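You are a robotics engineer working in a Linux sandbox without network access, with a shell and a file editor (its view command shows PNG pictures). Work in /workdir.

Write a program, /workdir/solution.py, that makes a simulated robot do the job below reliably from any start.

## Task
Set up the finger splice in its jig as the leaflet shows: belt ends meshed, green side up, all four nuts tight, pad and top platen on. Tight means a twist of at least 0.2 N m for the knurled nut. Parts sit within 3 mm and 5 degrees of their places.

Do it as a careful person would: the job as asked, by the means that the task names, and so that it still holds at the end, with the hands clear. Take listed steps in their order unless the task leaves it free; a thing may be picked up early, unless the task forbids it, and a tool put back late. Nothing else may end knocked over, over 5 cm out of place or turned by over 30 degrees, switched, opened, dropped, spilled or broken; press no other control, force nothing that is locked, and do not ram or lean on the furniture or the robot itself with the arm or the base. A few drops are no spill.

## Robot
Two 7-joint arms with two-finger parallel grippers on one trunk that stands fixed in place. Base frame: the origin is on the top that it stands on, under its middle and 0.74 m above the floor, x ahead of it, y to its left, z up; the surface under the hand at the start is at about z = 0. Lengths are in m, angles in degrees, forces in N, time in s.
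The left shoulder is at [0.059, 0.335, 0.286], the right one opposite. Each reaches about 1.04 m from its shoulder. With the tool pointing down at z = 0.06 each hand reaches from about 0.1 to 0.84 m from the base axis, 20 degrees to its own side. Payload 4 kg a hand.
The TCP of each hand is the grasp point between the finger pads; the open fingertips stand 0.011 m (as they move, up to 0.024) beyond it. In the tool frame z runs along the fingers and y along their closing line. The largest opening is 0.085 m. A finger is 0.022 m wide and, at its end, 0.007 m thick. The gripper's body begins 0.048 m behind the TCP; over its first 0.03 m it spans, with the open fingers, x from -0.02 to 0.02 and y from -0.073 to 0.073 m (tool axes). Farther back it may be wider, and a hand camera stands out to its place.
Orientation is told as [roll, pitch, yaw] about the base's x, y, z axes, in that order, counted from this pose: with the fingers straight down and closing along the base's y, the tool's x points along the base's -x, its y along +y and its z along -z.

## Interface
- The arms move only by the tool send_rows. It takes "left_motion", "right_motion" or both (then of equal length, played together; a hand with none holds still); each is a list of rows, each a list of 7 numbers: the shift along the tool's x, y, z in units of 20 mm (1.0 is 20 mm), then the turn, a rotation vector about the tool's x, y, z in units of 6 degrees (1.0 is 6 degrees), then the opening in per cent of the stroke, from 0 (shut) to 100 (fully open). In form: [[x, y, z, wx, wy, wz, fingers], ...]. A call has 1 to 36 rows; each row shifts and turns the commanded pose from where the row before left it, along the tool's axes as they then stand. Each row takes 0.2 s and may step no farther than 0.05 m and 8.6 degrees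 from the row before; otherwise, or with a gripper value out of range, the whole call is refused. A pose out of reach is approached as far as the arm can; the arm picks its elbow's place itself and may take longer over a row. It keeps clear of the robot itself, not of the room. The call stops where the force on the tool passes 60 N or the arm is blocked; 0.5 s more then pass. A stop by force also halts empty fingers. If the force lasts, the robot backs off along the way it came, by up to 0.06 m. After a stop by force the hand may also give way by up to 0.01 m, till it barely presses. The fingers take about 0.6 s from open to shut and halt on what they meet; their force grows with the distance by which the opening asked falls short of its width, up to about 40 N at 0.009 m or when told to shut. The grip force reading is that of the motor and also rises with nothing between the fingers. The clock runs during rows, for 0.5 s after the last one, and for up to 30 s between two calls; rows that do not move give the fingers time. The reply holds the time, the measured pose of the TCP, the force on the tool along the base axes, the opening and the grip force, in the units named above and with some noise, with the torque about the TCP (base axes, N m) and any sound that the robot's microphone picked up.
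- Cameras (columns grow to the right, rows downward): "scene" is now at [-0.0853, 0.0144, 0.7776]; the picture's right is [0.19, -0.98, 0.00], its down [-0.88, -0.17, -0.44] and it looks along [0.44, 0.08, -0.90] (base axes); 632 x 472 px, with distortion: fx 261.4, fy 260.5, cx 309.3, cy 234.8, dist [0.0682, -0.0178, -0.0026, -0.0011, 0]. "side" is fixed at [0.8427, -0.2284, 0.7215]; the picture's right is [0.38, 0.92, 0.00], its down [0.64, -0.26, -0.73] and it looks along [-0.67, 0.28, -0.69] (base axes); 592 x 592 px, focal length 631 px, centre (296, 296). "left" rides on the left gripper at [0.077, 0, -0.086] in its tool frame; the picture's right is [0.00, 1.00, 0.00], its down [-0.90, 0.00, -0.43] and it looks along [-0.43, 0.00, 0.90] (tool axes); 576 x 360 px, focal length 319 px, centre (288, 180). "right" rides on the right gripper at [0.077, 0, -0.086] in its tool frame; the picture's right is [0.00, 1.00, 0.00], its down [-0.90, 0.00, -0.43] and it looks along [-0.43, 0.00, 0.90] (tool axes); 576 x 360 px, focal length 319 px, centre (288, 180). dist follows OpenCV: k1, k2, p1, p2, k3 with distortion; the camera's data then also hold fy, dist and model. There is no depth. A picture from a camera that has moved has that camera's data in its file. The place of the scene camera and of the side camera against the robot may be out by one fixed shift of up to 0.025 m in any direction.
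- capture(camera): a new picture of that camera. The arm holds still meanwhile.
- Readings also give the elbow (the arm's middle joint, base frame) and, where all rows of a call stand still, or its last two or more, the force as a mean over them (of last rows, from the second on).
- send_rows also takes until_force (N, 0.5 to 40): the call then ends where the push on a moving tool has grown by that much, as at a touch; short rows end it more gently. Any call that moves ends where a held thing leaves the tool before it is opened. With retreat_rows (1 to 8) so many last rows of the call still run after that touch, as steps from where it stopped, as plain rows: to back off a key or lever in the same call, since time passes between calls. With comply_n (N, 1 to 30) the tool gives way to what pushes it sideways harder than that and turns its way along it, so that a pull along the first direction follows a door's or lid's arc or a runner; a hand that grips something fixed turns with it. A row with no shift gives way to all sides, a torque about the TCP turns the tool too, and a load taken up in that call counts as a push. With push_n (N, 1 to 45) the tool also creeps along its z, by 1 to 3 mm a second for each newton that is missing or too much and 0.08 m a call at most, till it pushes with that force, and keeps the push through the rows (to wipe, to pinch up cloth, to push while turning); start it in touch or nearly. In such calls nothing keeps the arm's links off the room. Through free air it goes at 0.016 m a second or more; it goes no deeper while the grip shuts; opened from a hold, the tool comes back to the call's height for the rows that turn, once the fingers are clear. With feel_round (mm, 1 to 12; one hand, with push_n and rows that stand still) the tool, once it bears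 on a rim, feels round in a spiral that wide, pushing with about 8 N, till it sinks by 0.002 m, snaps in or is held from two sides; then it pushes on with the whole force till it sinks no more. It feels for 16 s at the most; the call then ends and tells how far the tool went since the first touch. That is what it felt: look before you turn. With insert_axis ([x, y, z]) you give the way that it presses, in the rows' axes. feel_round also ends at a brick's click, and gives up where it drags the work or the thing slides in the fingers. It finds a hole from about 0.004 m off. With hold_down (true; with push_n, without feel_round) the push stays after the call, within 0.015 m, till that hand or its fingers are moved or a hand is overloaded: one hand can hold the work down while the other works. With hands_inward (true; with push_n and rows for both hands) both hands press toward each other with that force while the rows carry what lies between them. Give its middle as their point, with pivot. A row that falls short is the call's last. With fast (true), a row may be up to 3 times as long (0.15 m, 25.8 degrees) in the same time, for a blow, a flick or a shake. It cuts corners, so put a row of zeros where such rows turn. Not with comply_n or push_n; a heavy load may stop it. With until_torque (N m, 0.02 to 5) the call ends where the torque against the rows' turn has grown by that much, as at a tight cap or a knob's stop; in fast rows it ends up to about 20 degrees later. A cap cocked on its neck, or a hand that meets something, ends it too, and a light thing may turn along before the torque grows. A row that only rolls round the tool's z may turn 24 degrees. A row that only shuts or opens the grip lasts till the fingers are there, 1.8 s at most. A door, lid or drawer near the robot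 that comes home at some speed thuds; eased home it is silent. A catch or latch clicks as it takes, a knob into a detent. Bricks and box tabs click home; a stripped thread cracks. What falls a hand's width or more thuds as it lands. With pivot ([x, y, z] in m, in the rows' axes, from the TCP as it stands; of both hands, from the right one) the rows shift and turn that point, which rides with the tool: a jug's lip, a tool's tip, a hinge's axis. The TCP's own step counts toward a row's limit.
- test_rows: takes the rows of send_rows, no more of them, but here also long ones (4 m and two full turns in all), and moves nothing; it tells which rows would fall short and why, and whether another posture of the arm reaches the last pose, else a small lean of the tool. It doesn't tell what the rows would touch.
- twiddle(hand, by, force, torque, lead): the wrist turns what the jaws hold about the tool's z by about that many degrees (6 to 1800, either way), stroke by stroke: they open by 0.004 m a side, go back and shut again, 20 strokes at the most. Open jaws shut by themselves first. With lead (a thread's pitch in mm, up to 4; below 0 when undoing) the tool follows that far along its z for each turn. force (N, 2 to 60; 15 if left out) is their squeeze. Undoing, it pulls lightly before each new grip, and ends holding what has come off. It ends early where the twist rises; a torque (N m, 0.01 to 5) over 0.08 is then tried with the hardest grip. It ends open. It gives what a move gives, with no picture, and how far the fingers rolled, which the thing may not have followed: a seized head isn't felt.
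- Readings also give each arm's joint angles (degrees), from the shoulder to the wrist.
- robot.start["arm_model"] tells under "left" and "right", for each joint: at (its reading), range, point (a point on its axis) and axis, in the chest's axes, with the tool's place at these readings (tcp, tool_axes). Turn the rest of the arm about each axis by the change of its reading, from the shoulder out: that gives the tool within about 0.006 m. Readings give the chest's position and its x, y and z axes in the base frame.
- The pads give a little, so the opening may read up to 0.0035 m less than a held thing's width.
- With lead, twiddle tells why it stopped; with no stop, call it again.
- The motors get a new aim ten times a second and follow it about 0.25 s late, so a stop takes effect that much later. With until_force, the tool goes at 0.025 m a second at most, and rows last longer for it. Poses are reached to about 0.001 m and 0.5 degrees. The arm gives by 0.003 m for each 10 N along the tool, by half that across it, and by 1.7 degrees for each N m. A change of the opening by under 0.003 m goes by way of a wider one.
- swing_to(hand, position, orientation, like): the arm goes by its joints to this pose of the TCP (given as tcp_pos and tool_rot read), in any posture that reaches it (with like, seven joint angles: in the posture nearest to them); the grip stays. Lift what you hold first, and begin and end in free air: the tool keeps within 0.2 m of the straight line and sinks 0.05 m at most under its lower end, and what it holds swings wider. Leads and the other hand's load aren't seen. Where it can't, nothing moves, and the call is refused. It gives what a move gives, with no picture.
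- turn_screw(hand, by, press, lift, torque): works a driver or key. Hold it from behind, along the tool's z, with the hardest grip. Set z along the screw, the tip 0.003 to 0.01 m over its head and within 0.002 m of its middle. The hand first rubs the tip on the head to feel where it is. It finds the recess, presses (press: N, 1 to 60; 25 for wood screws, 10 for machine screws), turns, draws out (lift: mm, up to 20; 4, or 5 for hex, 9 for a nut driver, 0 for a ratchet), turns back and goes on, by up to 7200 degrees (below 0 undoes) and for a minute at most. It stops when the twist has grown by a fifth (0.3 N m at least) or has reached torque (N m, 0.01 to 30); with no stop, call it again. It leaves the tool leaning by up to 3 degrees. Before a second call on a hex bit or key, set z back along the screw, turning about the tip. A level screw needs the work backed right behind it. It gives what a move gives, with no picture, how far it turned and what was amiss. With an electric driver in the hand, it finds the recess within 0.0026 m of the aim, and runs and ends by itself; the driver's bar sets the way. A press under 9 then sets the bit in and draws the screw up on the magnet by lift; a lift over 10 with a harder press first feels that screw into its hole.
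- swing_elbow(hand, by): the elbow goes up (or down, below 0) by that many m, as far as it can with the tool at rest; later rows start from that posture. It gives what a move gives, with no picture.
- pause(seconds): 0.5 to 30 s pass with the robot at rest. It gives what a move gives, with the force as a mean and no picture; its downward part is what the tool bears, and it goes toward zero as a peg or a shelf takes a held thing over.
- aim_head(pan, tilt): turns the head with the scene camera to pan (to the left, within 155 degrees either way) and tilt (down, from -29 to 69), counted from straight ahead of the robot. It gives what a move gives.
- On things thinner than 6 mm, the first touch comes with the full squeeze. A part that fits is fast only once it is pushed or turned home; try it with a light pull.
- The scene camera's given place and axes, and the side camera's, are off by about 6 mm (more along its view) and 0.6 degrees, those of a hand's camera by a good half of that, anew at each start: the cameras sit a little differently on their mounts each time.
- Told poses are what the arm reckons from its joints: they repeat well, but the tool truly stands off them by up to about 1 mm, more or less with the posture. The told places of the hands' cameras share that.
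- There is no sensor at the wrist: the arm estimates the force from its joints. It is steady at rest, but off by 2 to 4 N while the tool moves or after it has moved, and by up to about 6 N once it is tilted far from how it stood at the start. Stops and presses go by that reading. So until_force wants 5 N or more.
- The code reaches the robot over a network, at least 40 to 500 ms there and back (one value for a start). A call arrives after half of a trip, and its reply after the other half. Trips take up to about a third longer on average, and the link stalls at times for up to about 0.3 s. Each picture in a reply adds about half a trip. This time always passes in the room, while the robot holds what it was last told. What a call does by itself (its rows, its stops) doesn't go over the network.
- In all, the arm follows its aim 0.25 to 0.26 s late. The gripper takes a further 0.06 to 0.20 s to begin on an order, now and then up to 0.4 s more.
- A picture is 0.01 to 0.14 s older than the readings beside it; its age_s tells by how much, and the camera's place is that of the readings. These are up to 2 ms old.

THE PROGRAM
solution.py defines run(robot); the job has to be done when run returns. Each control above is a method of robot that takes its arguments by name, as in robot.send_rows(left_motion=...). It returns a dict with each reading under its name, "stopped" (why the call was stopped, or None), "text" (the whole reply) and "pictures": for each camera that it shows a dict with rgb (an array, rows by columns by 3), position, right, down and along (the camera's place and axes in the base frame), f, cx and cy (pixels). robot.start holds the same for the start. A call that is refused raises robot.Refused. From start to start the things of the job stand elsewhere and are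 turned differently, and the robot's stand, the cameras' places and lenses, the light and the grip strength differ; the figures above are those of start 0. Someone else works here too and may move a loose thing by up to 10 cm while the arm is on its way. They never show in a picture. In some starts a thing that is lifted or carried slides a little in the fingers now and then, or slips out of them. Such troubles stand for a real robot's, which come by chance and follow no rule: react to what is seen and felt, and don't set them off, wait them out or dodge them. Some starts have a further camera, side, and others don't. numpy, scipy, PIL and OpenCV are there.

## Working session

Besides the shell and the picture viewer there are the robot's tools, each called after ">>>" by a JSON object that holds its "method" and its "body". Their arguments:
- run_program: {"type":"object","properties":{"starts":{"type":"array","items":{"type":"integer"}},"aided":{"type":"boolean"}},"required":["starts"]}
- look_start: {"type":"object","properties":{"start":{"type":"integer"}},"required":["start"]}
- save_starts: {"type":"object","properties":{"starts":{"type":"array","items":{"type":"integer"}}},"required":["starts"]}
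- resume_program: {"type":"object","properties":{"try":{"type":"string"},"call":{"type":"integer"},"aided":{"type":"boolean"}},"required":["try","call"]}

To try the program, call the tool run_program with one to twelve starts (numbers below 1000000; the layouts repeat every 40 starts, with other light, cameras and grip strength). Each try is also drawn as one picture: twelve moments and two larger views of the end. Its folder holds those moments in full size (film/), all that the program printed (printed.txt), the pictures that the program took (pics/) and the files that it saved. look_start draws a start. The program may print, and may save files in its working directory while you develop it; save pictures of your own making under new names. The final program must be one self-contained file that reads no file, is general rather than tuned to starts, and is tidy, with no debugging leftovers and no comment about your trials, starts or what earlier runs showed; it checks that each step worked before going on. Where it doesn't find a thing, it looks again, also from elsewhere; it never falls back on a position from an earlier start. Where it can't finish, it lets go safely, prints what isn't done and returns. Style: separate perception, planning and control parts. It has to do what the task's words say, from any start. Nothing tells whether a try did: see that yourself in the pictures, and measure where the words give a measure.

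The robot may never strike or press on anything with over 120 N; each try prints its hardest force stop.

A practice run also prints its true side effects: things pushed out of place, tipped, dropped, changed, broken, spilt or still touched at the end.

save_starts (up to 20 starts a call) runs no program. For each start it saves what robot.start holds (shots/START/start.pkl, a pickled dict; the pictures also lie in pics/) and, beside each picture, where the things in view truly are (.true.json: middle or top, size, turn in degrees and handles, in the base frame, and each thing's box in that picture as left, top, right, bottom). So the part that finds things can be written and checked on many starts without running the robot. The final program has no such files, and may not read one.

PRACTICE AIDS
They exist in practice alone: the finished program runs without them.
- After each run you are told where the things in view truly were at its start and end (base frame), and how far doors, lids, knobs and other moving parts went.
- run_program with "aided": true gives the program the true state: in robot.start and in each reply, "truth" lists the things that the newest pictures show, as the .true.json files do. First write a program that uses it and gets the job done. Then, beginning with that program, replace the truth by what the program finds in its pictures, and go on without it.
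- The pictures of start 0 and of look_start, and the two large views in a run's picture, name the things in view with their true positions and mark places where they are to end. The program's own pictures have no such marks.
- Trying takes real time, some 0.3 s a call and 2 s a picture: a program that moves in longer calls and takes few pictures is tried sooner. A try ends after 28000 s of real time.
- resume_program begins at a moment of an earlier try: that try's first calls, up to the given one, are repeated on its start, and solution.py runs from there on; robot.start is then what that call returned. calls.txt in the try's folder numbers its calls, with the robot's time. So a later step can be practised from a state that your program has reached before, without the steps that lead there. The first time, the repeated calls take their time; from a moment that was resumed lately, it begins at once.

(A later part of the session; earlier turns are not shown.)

```bash
cd /workdir/dev; cat src/2_models.py
```

```text
# ======================================================================================================
# Models of the parts, the jig and the gripper
# ======================================================================================================

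def rectangle(length, width):
    return np.array([(-1, -1), (1, -1), (1, 1), (-1, 1)]) * (length, width) * MM / 2


def circle(radius, count):
    angles = np.arange(count) * 2 * np.pi / count
    return radius * np.column_stack([np.cos(angles), np.sin(angles)])


@dataclass(frozen=True, eq=False)
class Kind:
    """A kind of part. Its frame lies under its middle, x along its length; the jaws close along y."""
    name: str
    colour: str
    outline: np.ndarray             # counter-clockwise
    height: float
    width: float
    solid: Boxes
    holes: tuple = ()               # their places along x
    bore: float = 7.2 * MM
    waist: float = 0.0              # height at which the outline begins
    sides_alike: bool = True        # whether the sides have the colour of the top
    symmetry: int = 2               # turns about z that look alike; 0 for a round part
    stand: float = 0.0              # height of the stand that it is kept on
    tip_height: float = 2 * MM      # of the fingertips over its foot when it is held
    grip_places: tuple = (0.0,)     # along x, the best first
    spare_places: tuple = ()        # further ones, with which the fingers do not fit into the jig
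    squeeze: float = 1.0            # share of the full grip
    tip: float = 0.0                # angle by which a nut has toppled about y


PLATE_GRIPS = (0.0, 12 * MM, -12 * MM, 24 * MM, -24 * MM)
KNOB = Boxes.spanning((-12, 12, -12, 12, 12, 38))
LOWER_PLATEN = Kind('lower platen', 'brown', rectangle(86, 56), 10 * MM, 56 * MM,
                    Boxes.spanning((-43, 43, -28, 28, 0, 10)), (-32 * MM, 32 * MM), grip_places=PLATE_GRIPS)
BELT = Kind('belt end', 'green',
            np.array([(-79.5, -20), (79.5, -20), (39.8, -6.67), (79.5, 6.67), (39.8, 20), (-79.5, 20)]) * MM,
            5 * MM, 40 * MM, Boxes.spanning((-79.5, 79.5, -20, 20, 0, 5)), waist=1.5 * MM, symmetry=1,
            stand=14 * MM, tip_height=-0.7 * MM, grip_places=(25 * MM,),
            spare_places=(0.0, 15 * MM, -20 * MM, -40 * MM, -60 * MM))
BAR = Kind('clamp bar', 'yellow', rectangle(96, 20), 10 * MM, 20 * MM,
           Boxes.spanning((-48, 48, -10, 10, 0, 10)), (-35 * MM, 35 * MM),
           grip_places=(0.0, 10 * MM, -10 * MM, 20 * MM, -20 * MM, 34 * MM, -34 * MM))
NUT = Kind('nut', 'yellow', circle(12.6 * MM, 24), 16 * MM, 25.3 * MM,
           Boxes.spanning((-12, 12, -12, 12, 0, 16)), bore=6.4 * MM, waist=6 * MM, symmetry=0, tip_height=5 * MM)
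PAD = Kind('pad', 'red', rectangle(86, 56), 5 * MM, 56 * MM, Boxes.spanning((-43, 43, -28, 28, 0, 5)),
           (-32 * MM, 32 * MM), stand=12 * MM, tip_height=0.4 * MM, grip_places=PLATE_GRIPS, squeeze=0.5)
TOP_PLATEN = Kind('top platen', 'metal', rectangle(86, 56), 12 * MM, 56 * MM,
                  Boxes.spanning((-43, 43, -28, 28, 0, 12)) + KNOB, (-32 * MM, 32 * MM), sides_alike=False,
                  grip_places=PLATE_GRIPS)
KINDS = (LOWER_PLATEN, BELT, BAR, NUT, PAD, TOP_PLATEN)

# A nut that has fallen may rest on its hub and rim, on its side or on its head.
NUT_HUB, NUT_HEAD = np.array([(7, 0, 6), (12.5, 6, 16)]) * MM       # radius, from z, to z
NUT_LEANING, NUT_ON_SIDE, NUT_ON_HEAD = (replace(NUT, tip=tip * DEG, symmetry=int(tip < 180), waist=0.0,
                                                 height=height * MM) for tip, height in ((46, 25), (90, 25), (180, 16)))
NUTS = (NUT, NUT_LEANING, NUT_ON_SIDE, NUT_ON_HEAD)


def nut_at_rest(kind):
    """The pose of the nut itself in its kind's frame, which is level and lies under the middle of its head."""
    tipped = pose(axes=turn((0, kind.tip, 0)))
    corners = [(radius, 0, z) for radius, *heights in (NUT_HUB, NUT_HEAD) for z in heights]
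    return shifted(tipped, (-NUT_HEAD[1:].mean() * np.sin(kind.tip), 0, -apply(tipped, corners)[:, 2].min()))


# The jig's frame lies under its middle, x along the belt.
SIGNS = (1, -1)
JIG_BASE = Boxes.spanning((-150, 150, -55, 55, 0, 10))
JIG_BEDS = Boxes.spanning(*[(52 * s, 104 * s, -45, 45, 10, 20) for s in SIGNS])
JIG_POSTS = Boxes.spanning(
    *[(75 * s, 81 * s, 32 * t, 38 * t, 20, 41) for s in SIGNS for t in SIGNS],          # studs
    *[(-3, 3, 29 * t, 35 * t, 10, 49) for t in SIGNS])                                  # pins
JIG_FITTINGS = JIG_POSTS + Boxes.spanning(
    *[(52 * s, 104 * s, 20.6 * t, 27 * t, 20, 24) for s in SIGNS for t in SIGNS],       # channel walls
    *[(142.3 * s, 150 * s, -12, 12, 10, 27) for s in SIGNS])                            # end stops
JIG = JIG_BASE + JIG_BEDS + JIG_FITTINGS
PIN_TOP, STUD_TOP, BAR_TOP, STOP_TOP, CHANNEL_TOP = np.array([49, 41, 35, 27, 24]) * MM
JIG_LEVELS = tuple(np.array([10, 20, 25, 35]) * MM)     # on which a part that falls may come to lie
THREAD_START = 39.5 * MM            # a nut's foot when it rests on a stud's chamfer
PITCH = 1 * MM
FIRST_TURN = 285 * DEG

# The leaflet's frame lies under the middle of its lower edge; the sheet leans back along x.
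SHEET = pose((0, 0, 3 * MM), turn((0, -62 * DEG, 0)))
LEAFLET = Boxes.spanning((0, 297, -210, 210, -40, 0)).at(SHEET) + Boxes.spanning((60, 195, -200, 200, 0, 110))
TRUNK = Boxes.post(0, 0, 48 * MM, 60 * MM) + Boxes.spanning((-70, 55, -32, 32, 60, 135), (-110, 15, -22, 22, 135, 850))

FULL_OPENING, HALF_FINGER = 85 * MM, 11 * MM
WRIST = np.array([0, 0, -310]) * MM


def finger_reach(opening):
    """How far the fingertips stand beyond the TCP; they swing on a link."""
    return np.sqrt(0.0571 ** 2 - (opening / 2 - 0.0049) ** 2) - 0.0323


def fingers(opening):
    """The fingers and their links in the tool frame."""
    y, z = opening / 2 / MM, finger_reach(opening) / MM
    pieces = ((11, 8, 12, 0), (11, 15, 38, 12), (16, 30, 75, 38))
    return Boxes.spanning(*[(-x, x, y * s, (y + thick) * s, z - back, z - front)
                            for x, thick, back, front in pieces for s in SIGNS])


def gripper(opening):
    body = Boxes.spanning((-20, 20, -73, 73, -78, -48), (-42, 42, -45, 45, -150, -70),
                          (40, 102, -47, 47, -128, -76), (-46, 46, -46, 46, -350, -150))
    return fingers(opening) + body


@dataclass(eq=False)
class Part:
    """A loose part, as far as it is known."""
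    kind: Kind
    pose: np.ndarray
    blur: float = 0.0               # how far off the pose may be

    @property
    def solid(self):
        return self.kind.solid.at(self.pose)


@dataclass(eq=False)
class Seat:
    """A part's place in the jig."""
    kind: Kind
    pose: np.ndarray                # in the jig's frame
    entry: float                    # height at which the part's foot first meets the jig
    way_in: tuple = ()              # poses that it passes on its way in, in the seat's frame
    filled: bool = False
    done: bool = False


def nose_down(back):
    """A belt end that is tilted about the tips of its teeth, and drawn back."""
    tips = pose((BELT.outline[:, 0].max(), 0, 0))
    return shifted(tips @ pose(axes=turn((0, 4 * DEG, 0))) @ inverse(tips), (-back, 0, 0.8 * MM))


def jig_seats():
    """All seats, in the leaflet's order. The second belt end slides its teeth between those of the first."""
    across = 90 * DEG
    return [Seat(LOWER_PLATEN, level_pose(0, 0, 10 * MM, across), PIN_TOP),
            Seat(BELT, level_pose(60.3 * MM, 0, 20 * MM, np.pi), CHANNEL_TOP, (nose_down(0),)),
            Seat(BELT, level_pose(-60 * MM, 0, 20 * MM, 0), STOP_TOP, (nose_down(5 * MM), nose_down(0))),
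            *[Seat(BAR, level_pose(78 * MM * s, 0, 25 * MM, across), STUD_TOP) for s in SIGNS],
            *[Seat(NUT, level_pose(78 * MM * s, 35 * MM * t, BAR_TOP, 0), STUD_TOP)
              for s in SIGNS for t in SIGNS],
            Seat(PAD, level_pose(0, 0, 25 * MM, across), PIN_TOP),
            Seat(TOP_PLATEN, level_pose(0, 0, 30 * MM, across), PIN_TOP)]


def like_poses(kind, frame, round_steps=12):
    """The poses in which a part looks the same."""
    count = kind.symmetry or round_steps
    return [frame @ level_pose(0, 0, 0, 2 * np.pi * k / count) for k in range(count)]


def nearest_like(symmetry, frame, wanted):
    """The look-alike of frame that is turned most like wanted."""
    step = 2 * np.pi / symmetry
    return frame @ level_pose(0, 0, 0, round(yaw_of(inverse(frame) @ wanted) / step) * step)
```

```bash
cd /workdir/dev; cat src/3_perception.py
```

```text
# ======================================================================================================
# Perception
# ======================================================================================================

def log_colours(rgb):
    """Per pixel: log of red over green, of blue over green, and of green."""
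    logs = np.log(cv2.GaussianBlur(rgb.astype(np.float32), (0, 0), 0.7) + 2)
    return np.dstack([logs[..., 0] - logs[..., 1], logs[..., 2] - logs[..., 1], logs[..., 1]])


def bench_tint(rgb):
    """The bench top's colour in a picture that shows mostly bench: the camera's white balance."""
    colours = log_colours(rgb).reshape(-1, 3)
    red, blue, light = colours.T
    beige = colours[(abs(red - 0.09) < 0.13) & (abs(blue + 0.2) < 0.11) & (light > np.median(light) - 0.3)]
    return np.median(beige[:, :2], 0) if len(beige) > 500 else np.array([0.09, -0.17])


# How well a pixel fits each colour, from its log colours less those of the bench.
COLOURS = {
    'bench': lambda r, b, l: ramp(abs(r), .12, .08) * ramp(abs(b), .10, .06) * ramp(l, -1, -.8),
    'green': lambda r, b, l: ramp(r, -.45, -.7) * ramp(l, -1.8, -1.4),
    'red': lambda r, b, l: ramp(r, .45, .62) * ramp(b, -.5, -.3),
    'yellow': lambda r, b, l: ramp(b + 1.2 * np.maximum(r, 0), -.2, -.36) * ramp(r, -.25, -.1),
    'brown': lambda r, b, l: (ramp(r, .09, .15) * ramp(r, .55, .42) * ramp(abs(r + b - .07), .17, .11)
                              * ramp(l, -.2, -.35)),
    'wood': lambda r, b, l: ramp(r, .08, .14) * ramp(r, .6, .5) * ramp(abs(r + b + .17), .22, .14),
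    'metal': lambda r, b, l: ramp(b, .08, .13) * ramp(l, -.7, -.45) * ramp(r, -.3, -.2),
    'paper': lambda r, b, l: ramp(b, .03, .07) * ramp(l, -.5, -.3) * ramp(r, -.25, -.15),
    'dark': lambda r, b, l: ramp(l, -.55, -.8) * ramp(b, 0, .08) * ramp(r, -.35, -.25),
}


# Mixes of red, green and blue in which a part's outline shows best; all three by themselves if not listed.
EDGE_CHANNELS = {'green': np.array([(-0.8, 1.6, -0.8)])}


def told_camera(picture):
    axes = np.column_stack([picture['right'], picture['down'], picture['along']])
    return pose(picture['position'], Rotation.from_matrix(axes).as_matrix())


class View:
    """A picture with its camera's pose; cover is what is known to be in the way."""

    def __init__(self, picture, camera, tint=None, cover=None):
        self.picture = picture
        self.rgb = np.asarray(picture['rgb'])
        self.tint = bench_tint(self.rgb) if tint is None else tint
        self.camera, self.eye = camera, camera[:3, 3]
        self.cover = cover or Boxes()
        self.maps = {}

    @cached_property
    def colours(self):
        colours = log_colours(self.rgb) - np.append(self.tint, 0).astype(np.float32)
        bench = (abs(colours[..., :2]) < 0.04).all(2) & (colours[..., 2] > 4)
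        colours[..., 2] -= np.percentile(colours[..., 2][bench], 60) if bench.sum() > 200 else 5.3
        return colours

    def colour(self, name):
        if name not in self.maps:
            self.maps[name] = COLOURS[name](*self.colours.transpose(2, 0, 1)).astype(np.float32)
        return self.maps[name]

    def project(self, points):
        """Array coordinates (column, row) of points; far outside for those that are not ahead."""
        p = self.picture
        local = (points - self.eye) @ self.camera[:3, :3]
        x, y = np.moveaxis(local[..., :2] / np.maximum(local[..., 2:], 1e-3), -1, 0)
        r2 = x * x + y * y
        ahead = (local[..., 2] > 0.01) & (r2 < 3.5)
        if p.get('dist') is not None:
            k1, k2, p1, p2, k3 = p['dist']
            radial = 1 + r2 * (k1 + r2 * (k2 + r2 * k3))
            x, y = (x * radial + 2 * p1 * x * y + p2 * (r2 + 2 * x * x),
                    y * radial + p1 * (r2 + 2 * y * y) + 2 * p2 * x * y)
        pixels = np.stack([x * p['f'] + p['cx'], y * p.get('fy', p['f']) + p['cy']], -1) - 0.5
        return np.where(ahead[..., None], pixels, -1e4)

    def inside(self, pixels, border=2):
        return ((pixels > border) & (pixels < np.array(self.rgb.shape[1::-1]) - 1 - border)).all(-1)

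    def shows(self, points, cover=None):
        """For each point, whether it is in the picture with nothing known before it."""
        hiding = self.cover + cover if cover else self.cover
        return self.inside(self.project(points)) & ~hiding.hide(self.eye, points)

    def sample(self, name, points):
        pixels = np.rint(self.project(points)).astype(int)
        inside = self.inside(pixels, 0)
        return self.colour(name)[pixels[..., 1] * inside, pixels[..., 0] * inside] * inside

    def at_height(self, points, z):
        """Where the lines of sight through points meet the level plane at z."""
        return self.eye + (points - self.eye) * (self.eye[2] - z) / (self.eye[2] - points[..., 2:])

    def pixel_size(self, point):
        return norm(point - self.eye) / self.picture['f']


class TopView:
    """A view laid out as a map of the level plane at height z; what shows the cover counts as not seen."""

    def __init__(self, view, centre, half, z, step, cover=None):
        self.view, self.step = view, step
        ticks = np.arange(-half, half, step)
        x, y = np.meshgrid(centre[0] + ticks, centre[1] + ticks)
        self.points = np.dstack([x, y, np.full_like(x, z)])
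        self.pixels = view.project(self.points).astype(np.float32)
        sparse = view.at_height(self.points[::2, ::2], 0)
        seen = view.shows(sparse.reshape(-1, 3), cover).reshape(sparse.shape[:2])
        self.seen = np.kron(seen, np.ones((2, 2)))[:len(x), :len(x)].astype(np.float32)

    def colour(self, name):
        return cv2.remap(self.view.colour(name), self.pixels, None, cv2.INTER_LINEAR) * self.seen

    def stencil(self, outline, yaw, radius, grow=0.0):
        """An outline, turned and grown, as a filter kernel."""
        half = int(radius / self.step) + 1
        corners = outline @ turn(UP * yaw)[:2, :2].T / self.step
        fine = np.zeros((3 * (2 * half + 1),) * 2, np.uint8)
        corners = np.rint((corners + half) * 3 + 1).astype(np.int32)
        cv2.fillPoly(fine, [corners], 255)
        if grow:
            cv2.polylines(fine, [corners], True, 255, max(1, round(6 * grow / self.step)))
        return cv2.resize(fine, (2 * half + 1,) * 2, interpolation=cv2.INTER_AREA).astype(np.float32) / 255

    def mean_under(self, layer, kernel, window=np.s_[:, :]):
        """The layer's mean under the kernel at each place; what is not seen counts as nothing in part."""
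        total, seen = (cv2.filter2D(image[window], -1, kernel, borderType=cv2.BORDER_CONSTANT)
                       for image in (layer, self.seen))
        return total / np.maximum(seen, 0.75 * kernel.sum())


def best_place(top, score_at, yaws, window=np.s_[:, :]):
    """Score, point and yaw of the best match, where score_at(yaw) is a map over the window."""
    best = (-1.0, None, 0.0)
    for yaw in yaws:
        scores = score_at(yaw)
        index = np.unravel_index(scores.argmax(), scores.shape)
        if scores[index] > best[0]:
            best = (float(scores[index]), top.points[window][index], yaw)
    return best


def find_jig(view, centre, half):
    """Rough pose of the empty jig: a dark plate with two bright beds, bench all round. None if not seen."""
    def search(centre, half, step, yaws):
        top = TopView(view, centre, half + 0.18, 15 * MM, step)
        layers = [top.colour(name) for name in ('dark', 'metal', 'bench')]

        def score_at(yaw):
            plate = top.stencil(rectangle(300, 110), yaw, 0.18)
            beds = sum(top.stencil(rectangle(52, 90) + (78 * MM * s, 0), yaw, 0.18) for s in SIGNS)
            around = top.stencil(rectangle(300, 110), yaw, 0.18, 15 * MM) - plate
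            return np.prod([top.mean_under(*pair) for pair in zip(layers, (plate - beds, beds, around))], 0)
        return best_place(top, score_at, yaws)

    score, point, yaw = search(centre, half, 5 * MM, np.arange(0, 180, 5) * DEG)
    score, point, yaw = search(point, 10 * MM, 1.5 * MM, yaw + np.arange(-4, 5) * DEG)
    return level_pose(*point[:2], 0, yaw) if score > 0.25 else None


def find_leaflet(view, jig):
    """Pose of the leaflet, which faces one long side of the jig. None if not seen."""
    def border(margin):
        k = np.linspace(0, 1, 12)
        low, high, side = margin, 0.297 - margin, 0.21 - margin
        up, across = low + (high - low) * k, side * (2 * k - 1)
        edges = ((up, 0 * k + side), (up, 0 * k - side), (0 * k + low, across), (0 * k + high, across))
        return apply(SHEET, np.vstack([np.column_stack([x, y, 0 * k]) for x, y in edges]))

    def best(frames, margin):
        frames = np.array(frames)
        inner, outer = (view.sample('paper', border(m) @ frames[:, :3, :3].transpose(0, 2, 1)
                                    + frames[:, None, :3, 3]).mean(1) for m in (margin, -margin))
        return (inner - outer).max(), frames[(inner - outer).argmax()]

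    places = itertools.product(np.arange(.08, .42, .015), np.arange(-.3, .31, .02), np.arange(-35, 36, 5) * DEG)
    places = [level_pose(x, y, 0, yaw) for x, y, yaw in places]
    score, found = max((best(jig @ level_pose(0, 0, 0, s * np.pi / 2) @ places, 14 * MM) for s in SIGNS),
                       key=lambda result: result[0])
    steps = np.arange(-5, 6)
    nudges = [level_pose(4 * MM * x, 4 * MM * y, 0, yaw * DEG) for x, y, yaw in itertools.product(*[steps] * 3)]
    score, found = best(found @ nudges, 6 * MM)
    return found if score > 0.3 else None


def has_knob(view, frame):
    knob = apply(frame, np.column_stack([circle(6 * MM, 8), np.full(8, 33 * MM)]))
    return view.sample('dark', knob).mean() > 0.5


def find_parts(view, centre, half, cover, kinds=KINDS, floor=None):
    """Rough poses of the loose parts that lie around centre, matched by colour and outline.

    Parts are taken to lie on the bench or on their stands, with bench around them, unless floor gives
    another height to look at.
    """
    step = np.clip(view.pixel_size(np.append(centre[:2], 0)) * 1.5, 1.5 * MM, 2.5 * MM)
    top = TopView(view, centre, half, (floor or 0) + 10 * MM, step, cover)
    bench = np.minimum(top.colour('bench') + top.colour('wood'), 1)
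    layers = {colour: top.colour(colour) for colour in {kind.colour for kind in kinds}}
    found = []
    for kind in kinds:
        layer = layers[kind.colour]
        area = cv2.contourArea((kind.outline / step).astype(np.float32))
        radius = norm(kind.outline, axis=1).max() + 12 * MM
        pad = int(radius / step) + 2
        blobs = cv2.connectedComponentsWithStats((layer > 0.5).astype(np.uint8))[2][1:]
        for left, upper, width, height, size in blobs:
            if not 0.35 * area < size < 3 * area + (60 * MM / step) ** 2:
                continue
            window = np.s_[max(0, upper - pad):upper + height + pad, max(0, left - pad):left + width + pad]

            def score_at(yaw):
                body = top.stencil(kind.outline, yaw, radius)
                ring = (top.stencil(kind.outline, yaw, radius, 10 * MM)
                        - top.stencil(kind.outline, yaw, radius, 3 * MM))
                score = top.mean_under(layer, body, window) - top.mean_under(layer, ring, window)
                return score if floor else score * ramp(top.mean_under(bench, ring, window), 0.1, 0.35)

            while (layer[window] > 0.5).sum() > 0.35 * area:
                yaws = np.arange(0, 360 / kind.symmetry, 6) * DEG if kind.symmetry else [0.0]
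                score, point, yaw = best_place(top, score_at, yaws, window)
                if score < 0.58 - 1.4 * view.pixel_size(point) / np.ptp(kind.outline[:, 0]):
                    break
                if kind.symmetry:
                    score, point, yaw = best_place(top, score_at, yaw + np.arange(-4, 5, 2) * DEG, window)
                foot = floor or kind.stand
                x, y, _ = view.at_height(point, foot + (kind.waist + kind.height) / 2)
                frame = level_pose(x, y, foot, yaw)
                local = apply(inverse(level_pose(*point, yaw)), top.points[window])[..., :2]
                layer[window][(abs(local) < abs(kind.outline).max(0) + 4 * MM).all(-1)] = 0
                if kind is not TOP_PLATEN or has_knob(view, frame):
                    found.append(Part(kind, frame, 4 * view.pixel_size(point)))
    return found


def bare_bench(view, points, cover):
    """For each point, whether the view shows bare bench there."""
    return view.shows(points, cover) & (view.sample('bench', points) > 0.5)


def edge_points(outline, z_of, spacing):
    """Rows of point, outward direction and tangent along a closed outline.

    z_of(middle, outward) gives an edge's height, or None to leave it out.
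    """
    rows = []
    for start, end in zip(outline, np.roll(outline, -1, 0)):
        length = norm(end - start)
        along = (end - start) / length
        outward = np.array([along[1], -along[0]])
        z = z_of((start + end) / 2, outward)
        margin = min(2.5 * MM / length, 0.5)
        if z is not None:
            rows += [(*(start + (end - start) * k), z, *outward, 0, *along, 0)
                     for k in np.linspace(margin, 1 - margin, max(1, int(length / spacing)))]
    return np.reshape(rows, (-1, 9))


def flat_edges(kind, eye):
    def outline_height(middle, outward):
        return kind.waist if kind.sides_alike and (eye[:2] - middle) @ outward > 0 else kind.height

    rims = [edge_points(circle(kind.bore / 2, 20)[::-1] + (x, 0), lambda *_: kind.height, 1) for x in kind.holes]
    rows = np.vstack([edge_points(kind.outline, outline_height, 3 * MM), *rims])
    return rows[~KNOB.grown(2 * MM).hide(eye, rows[:, :3])] if kind is TOP_PLATEN else rows


def nut_edges(eye):
    """A nut's outline, and the rim of its bore where that faces the eye."""
    outward = np.column_stack([circle(1, 24), np.zeros(24)])
    around = np.cross(UP, outward)
    groups = []
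    for (radius, low, high), other in itertools.permutations((NUT_HUB, NUT_HEAD)):
        facing = outward @ eye > radius
        rows = [np.hstack([radius * outward + z * UP, outward + end * UP, around])[facing != (end * (eye[2] - z) > 0)]
                for z, end in ((low, -1), (high, 1))]
        if norm(eye[:2]) > 0.7 * abs(eye[2]):
            angles = np.arctan2(eye[1], eye[0]) + np.arccos(radius / norm(eye[:2])) * np.array(SIGNS)
            rows += [(radius * np.cos(a), radius * np.sin(a), z, np.cos(a), np.sin(a), 0, *UP)
                     for a in angles for z in np.arange(low + 2 * MM, high - 1 * MM, 2 * MM)]
        rows = np.vstack(rows)
        other = Boxes.post(0, 0, other[0], other[2] - other[1]).at(pose(other[1] * UP))
        groups.append(rows[~other.hide(eye, 2 * rows[:, :3] - eye)])
    for z, end, bore in ((0, -1, 7.2 * MM), (NUT.height, 1, NUT.bore)):
        if end * (eye[2] - z) > 0.4 * norm(eye[:2]):
            groups.append(np.hstack([bore / 2 * outward + z * UP, -outward, around]))
    return np.vstack(groups)


def part_edges(kind):
    """The edges of a part that an eye (in its frame) sees well, by the colour on their inner side."""
    def edges(eye):
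        if kind not in NUTS:
            return {kind.colour: flat_edges(kind, eye)}
        rest = nut_at_rest(kind)
        rows = nut_edges(apply(inverse(rest), eye)).reshape(-1, 3, 3) @ rest[:3, :3].T
        rows[:, 0] += rest[:3, 3]
        return {kind.colour: rows.reshape(-1, 9)}
    return edges


def jig_edges(eye):
    """The far top edges of the jig's base, and the top edges of its beds."""
    base = edge_points(rectangle(300.2, 109.9), lambda middle, outward:
                       9.25 * MM if (eye[:2] - middle) @ outward < 0 else None, 4 * MM)
    beds = np.vstack([edge_points(rectangle(51.8, 89.9) + (78.1 * MM * s, 0), lambda *_: 20 * MM, 2.5 * MM)
                      for s in SIGNS])
    base = base[~(JIG_BEDS + JIG_FITTINGS).grown(1.5 * MM).hide(eye, base[:, :3])]
    beds = beds[~JIG_FITTINGS.grown(1 * MM).hide(eye, beds[:, :3])]
    return {'dark': base, 'metal': beds}


def measure_edges(view, frame, rows, colour, reach):
    """Looks along each edge point's normal in the picture. Gives the pixel found, the normal, the contrast."""
    points, outward = apply(frame, rows[:, :3]), rows[:, 3:6] @ frame[:3, :3].T
    pixels = view.project(points)
    along = view.project(points + 1e-4 * rows[:, 6:] @ frame[:3, :3].T) - pixels
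    along /= norm(along, axis=1)[:, None] + 1e-12
    normal = along[:, ::-1] * (1, -1)
    normal *= np.sign(((view.project(points + 1e-4 * outward) - pixels) * normal).sum(1))[:, None]
    offsets = np.arange(-reach - 3, reach + 3.01, 0.5)
    places = (pixels[:, None] + offsets[:, None] * normal[:, None]
              + np.array([-1, 0, 1])[:, None, None, None] * along[:, None])

    def profile(image):
        return map_coordinates(image, (places[..., 1], places[..., 0]), float, 1, 'nearest').mean(0)

    channels = np.dstack([profile(view.rgb[..., c]) for c in range(3)]) @ EDGE_CHANNELS.get(colour, np.eye(3)).T
    slope = 2 * norm(gaussian_filter1d(channels, 1.5, 1, 1), axis=2)
    own = profile(view.colour(colour))
    inner, outer = np.roll(own, 5, 1), np.roll(own, -5, 1)
    strength = slope * (0.1 + inner) * (1.4 - outer) * np.exp(-0.5 * (offsets / (1.5 * reach)) ** 2)
    peak = (slope >= np.roll(slope, 1, 1)) & (slope > np.roll(slope, -1, 1)) & (abs(offsets) <= reach)
    index, k = np.arange(len(rows)), (strength * peak).argmax(1).clip(1, len(offsets) - 2)
    before, at, after = (slope[index, k + d] for d in (-1, 0, 1))
    offset = offsets[k] + 0.25 * (before - after) / np.minimum(before - 2 * at + after, -1e-6)
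    contrast = at * peak[index, k] * (inner[index, k] > 0.2)
    return pixels + offset[:, None] * normal, normal, contrast


@dataclass
class Fit:
    pose: np.ndarray
    share: float                    # of the edge points in view that lie on an edge of the picture
    count: int

    @property
    def good(self):
        return self.share > 0.6 and self.count >= 15


def fit_edges(view, edges, expected, spread, cover=None, start=None, reach=8):
    """Moves a model until its edges lie on those of the picture.

    spread holds how far it may be from the expected pose: along and about the axes of that pose.
    """
    spread = np.array(spread)
    values = np.zeros(6)
    if start is not None:
        offset = inverse(expected) @ start
        values = np.append(offset[:3, 3], turn_vector(offset[:3, :3]))
    for radius in (reach, 0.6 * reach, 3, 2):
        frame = expected @ small_pose(values)
        groups = {colour: rows[view.shows(apply(frame, rows[:, :3]), cover)]
                  for colour, rows in edges(apply(inverse(frame), view.eye)).items()}
        points = np.vstack(list(groups.values()))[:, :3]
        if len(points) < 10:
            return Fit(frame, 0.0, 0)
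        found, normal, contrast = (np.concatenate(column) for column in zip(
            *[measure_edges(view, frame, rows, colour, radius) for colour, rows in groups.items() if len(rows)]))

        def misses(values):
            return ((view.project(apply(expected @ small_pose(values), points)) - found) * normal).sum(1)

        for scale in np.linspace(0.5 * radius, 0.2 * radius, 4):
            miss = misses(values)
            slopes = np.column_stack([(misses(values + 1e-5 * axis) - miss) / 1e-5 for axis in np.eye(6)])
            weights = ramp(contrast, 4, 12) / (1 + (miss / scale) ** 2) ** 2 / 0.7 ** 2
            matrix = slopes.T * weights @ slopes + np.diag(spread ** -2.0)
            values -= np.linalg.solve(matrix, slopes.T * weights @ miss + values / spread ** 2)
    on_edge = (abs(misses(values)) < 1.2) & (contrast > 5)
    return Fit(expected @ small_pose(values), on_edge.mean(), int(on_edge.sum()))


def spread_of(x, y, z, roll, pitch, yaw):
    """A spread given in mm and degrees."""
    return np.array([x * MM, y * MM, z * MM, roll * DEG, pitch * DEG, yaw * DEG])


def best_fit(view, kind, expected, spread, starts, cover=None, reach=8):
    """The best of the fits from several starts (offsets from the expected pose); a clear one ends it."""
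    best = None
    if not kind.symmetry:
        spread = spread * (1, 1, 1, 1, 1, 1e-3)
    for start in starts:
        fit = fit_edges(view, part_edges(kind), expected, spread, cover, expected @ start, reach)
        if best is None or fit.share * fit.count > best.share * best.count:
            best = fit
        if best.good and best.share > 0.9:
            break
    return best


def fit_jig(view, expected, cover=None, reach=8):
    return fit_edges(view, jig_edges, expected, spread_of(4, 4, 3, 0.4, 0.4, 1.5), cover, reach=reach)


def fit_lying(view, part, cover=None, floors=()):
    """A part at rest with its exact pose, or None: level on some floor if that fits, else as it leans."""
    middle = apply(part.pose, UP * (part.kind.waist + part.kind.height) / 2)
    floors = {0.0, part.kind.stand, part.pose[2, 3], *floors}

    def level_fits(kind, yaws):
        for floor in floors:
            x, y, _ = view.at_height(middle, floor + (kind.waist + kind.height) / 2)
            yield kind, best_fit(view, kind, level_pose(x, y, floor, yaw_of(part.pose)),
                                 spread_of(10, 10, 0.1, 0.1, 0.1, 200 if kind.tip else 10),
                                 [level_pose(0, 0, 0, yaw * DEG) for yaw in yaws], cover)

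    def merit(option):
        kind, fit = option
        return fit.good * (fit.share - 0.05 * (kind.tip > 0))

    kinds = (NUT, NUT_ON_HEAD) if part.kind in NUTS else (part.kind,)
    kind, fit = max((option for kind in kinds for option in level_fits(kind, [0])), key=merit)
    if kind in NUTS and merit((kind, fit)) < 0.8:
        toppled = (option for kind in (NUT_LEANING, NUT_ON_SIDE) for option in level_fits(kind, range(-165, 180, 30)))
        kind, fit = max([(kind, fit), *toppled], key=merit)
    if fit.share < 0.85:
        leans = [pose()] + [small_pose(spread_of(0, 0, 4, *angles, 0))
                            for angles in ((12, 0), (-12, 0), (0, 10), (0, -10))]
        leaning = best_fit(view, kind, fit.pose, spread_of(10, 10, 15, 20, 20, 10),
                           [inverse(fit.pose) @ part.pose] + leans, cover, 10)
        fit = leaning if leaning.share > fit.share + 0.12 else fit
    return Part(kind, fit.pose) if fit.good else None


def fit_held(view, kind, expected):
    """Exact pose of a part between the jaws, where it can slide along them and swivel about their line."""
    if kind in NUTS:
        spread = spread_of(4, 1.5, 0.3, 0.3, 1, 1)
    else:
        spread = spread_of(4, 1.5, 1, 0.4, 2, 1)
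    fit = best_fit(view, kind, expected, spread, [pose()])
    if fit.good and fit.share > 0.8:
        return fit
    slides = [small_pose(spread_of(x, 0, z, 0, pitch, 0))
              for x, z, pitch in itertools.product((0, 6, -6), (0, -4), (0, 10, -10))]
    slid = best_fit(view, kind, expected, spread_of(10, 1.5, 6, 1, 20, 1), slides, reach=12)
    return slid if slid.share > fit.share + 0.1 else fit


def lies_true(view, seat, jig, cover):
    """Whether a view shows a part lying flat and straight in its seat."""
    place = jig @ seat.pose
    fit = best_fit(view, seat.kind, place, spread_of(2, 2, 0.2, 0.2, 0.2, 2), [pose()],
                   cover + JIG_POSTS.at(jig).grown(1.5 * MM), 4)
    distance, angle = gap(fit.pose, place)
    return fit.good and distance < 2.2 * MM and angle < 3 * DEG


def calibrate(told_mount, sightings):
    """A hand camera's true pose in the tool frame, and the jig's pose.

    Each sighting holds the tool's pose and the jig's pose in the camera's frame.
    """
    marks = np.column_stack([rectangle(160, 90), np.full(4, 20 * MM)])
    tool, seen = sightings[0]
    first = tool @ told_mount @ seen

    def unpack(values):
        return (told_mount @ small_pose(values[:6]),
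                level_pose(*first[:2, 3] + values[6:8], 0, yaw_of(first) + values[8]))

    def misses(values):
        mount, jig = unpack(values)
        errors = [apply(tool @ mount @ seen, marks) - apply(jig, marks) for tool, seen in sightings]
        return np.append(np.ravel(errors) / (0.5 * MM), values[:6] / spread_of(4, 4, 4, 0.4, 0.4, 0.4))

    return unpack(least_squares(misses, np.zeros(9), x_scale=1e-3).x)


class World:
    """What is known of the things on the bench."""

    def __init__(self):
        self.jig = None
        self.leaflet = None
        self.seats = jig_seats()
        self.parts = []
        self.close_view = None      # the latest view that gave exact poses
        self.mislaid = None         # the kind of part that may have fallen on the jig

    def next_seat(self):
        return next((seat for seat in self.seats if not seat.done), None)

    def mate(self, seat):
        """The seat of the other nut on the same bar."""
        return next(other for other in self.seats if other.kind is NUT and other is not seat
                    and np.isclose(other.pose[0, 3], seat.pose[0, 3]))

    def seated(self, colour=None):
        return sum((seat.kind.solid.at(self.jig @ seat.pose) for seat in self.seats
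                    if seat.filled and colour in (None, seat.kind.colour)), Boxes())

    @property
    def built(self):
        """The jig with the parts that sit in it."""
        return Boxes() if self.jig is None else JIG.at(self.jig) + self.seated()

    @property
    def leaflet_solid(self):
        return Boxes() if self.leaflet is None else LEAFLET.at(self.leaflet)

    @property
    def fixtures(self):
        return self.built + self.leaflet_solid

    def over_jig(self, frame, margin=0.0):
        return (abs((inverse(self.jig) @ frame)[:2, 3]) < JIG_BASE.half[0, :2] + margin).all()

    def loose(self, kind):
        return [part for part in self.parts if part.kind.name == kind.name]

    def missing(self, kind):
        """Whether fewer parts of a kind are known than are still needed."""
        return len(self.loose(kind)) < sum(seat.kind is kind and not seat.filled for seat in self.seats)

    def next_parts(self, kind):
        """The parts of a kind to choose from: one that is in the way on the jig comes first."""
        parts = self.loose(kind)
        return [part for part in parts if self.over_jig(part.pose)] or parts

    def loose_solid(self, but=None, exact=False):
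        return sum((part.solid for part in self.parts if part is not but and not (exact and part.blur)), Boxes())

    def clutter(self, part, tool, opening):
        """The share of the ground under the open fingertips that is seen not to be bare bench."""
        if part.blur or part.pose[2, 3] > 3 * MM:
            return 0.0
        tips = apply(tool, [(x * MM, side * (opening / 2 + y * MM), finger_reach(opening))
                            for x in (-11, 0, 11) for y in (1, 5, 9) for side in SIGNS]) * (1, 1, 0)
        view = self.close_view
        return np.mean(view.shows(tips, part.solid.grown(1 * MM)) & (view.sample('bench', tips) < 0.3))

    def exact(self, view, part, others):
        """A part with its exact pose, if a view from close by shows it; else None."""
        if not self.over_jig(part.pose, 20 * MM):
            return fit_lying(view, part, others + self.fixtures)
        cover = others + JIG_POSTS.at(self.jig) + self.seated(part.kind.colour).grown(-0.5 * MM)
        return fit_lying(view, part, cover, JIG_LEVELS)

    def on_jig(self, view):
        """Rough poses of the mislaid parts that a view from close by shows on the jig."""
        kind, centre = self.mislaid, self.jig[:3, 3]
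        if kind is None or view.pixel_size(centre) > 1 * MM:
            return []
        found = find_parts(view, centre, 0.22, self.seated(kind.colour).grown(1 * MM), [kind], 18 * MM)
        return [part for part in found if self.over_jig(part.pose, 20 * MM)]

    def note(self, view, centre, half):
        """Takes in the loose parts that a view shows around centre."""
        def same(a, b):
            return a.kind.name == b.kind.name and gap(a.pose, b.pose)[0] < 15 * MM + a.blur + b.blur

        def in_sight(part):
            place = part.pose[:3, 3] + UP * part.kind.height
            corners = place + np.column_stack([circle(15 * MM + part.blur, 6), np.zeros(6)])
            return (abs(place[:2] - centre[:2]).max() < half - 30 * MM and view.shows(corners, self.fixtures).all()
                    and 4 * view.pixel_size(place) < max(1.2 * part.blur, 3.5 * MM))

        kinds = [kind for kind in KINDS if any(seat.kind is kind and not seat.filled for seat in self.seats)]
        rough = self.on_jig(view)
        rough += [part for part in find_parts(view, centre, half, self.fixtures, kinds)
                  if not any(same(part, other) for other in rough)]
        found = []
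        for part in rough:
            if part.blur < 3.5 * MM:
                exact = self.exact(view, part, sum((other.solid for other in rough if other is not part), Boxes()))
                if exact:
                    self.close_view = view
                part = exact or replace(part, blur=6 * MM)
            found.append(part)
        kept = [old for old in self.parts if not in_sight(old)
                and not any(same(old, new) and new.blur <= old.blur for new in found)]
        self.parts = kept + [new for new in found if not any(same(old, new) for old in kept)]

    def check(self, view, part):
        """Takes in a close look at a part. Gives the exactly known parts of its kind around there."""
        def near():
            return [other for other in self.loose(part.kind)
                    if not other.blur and gap(other.pose, part.pose)[0] < 30 * MM + part.blur]

        self.parts.remove(part)
        self.note(view, part.pose[:3, 3], 0.17)
        if not near() and not part.blur:
            self.parts += filter(None, [self.exact(view, part, self.loose_solid(exact=True))])
            self.close_view = view
        return near()
```

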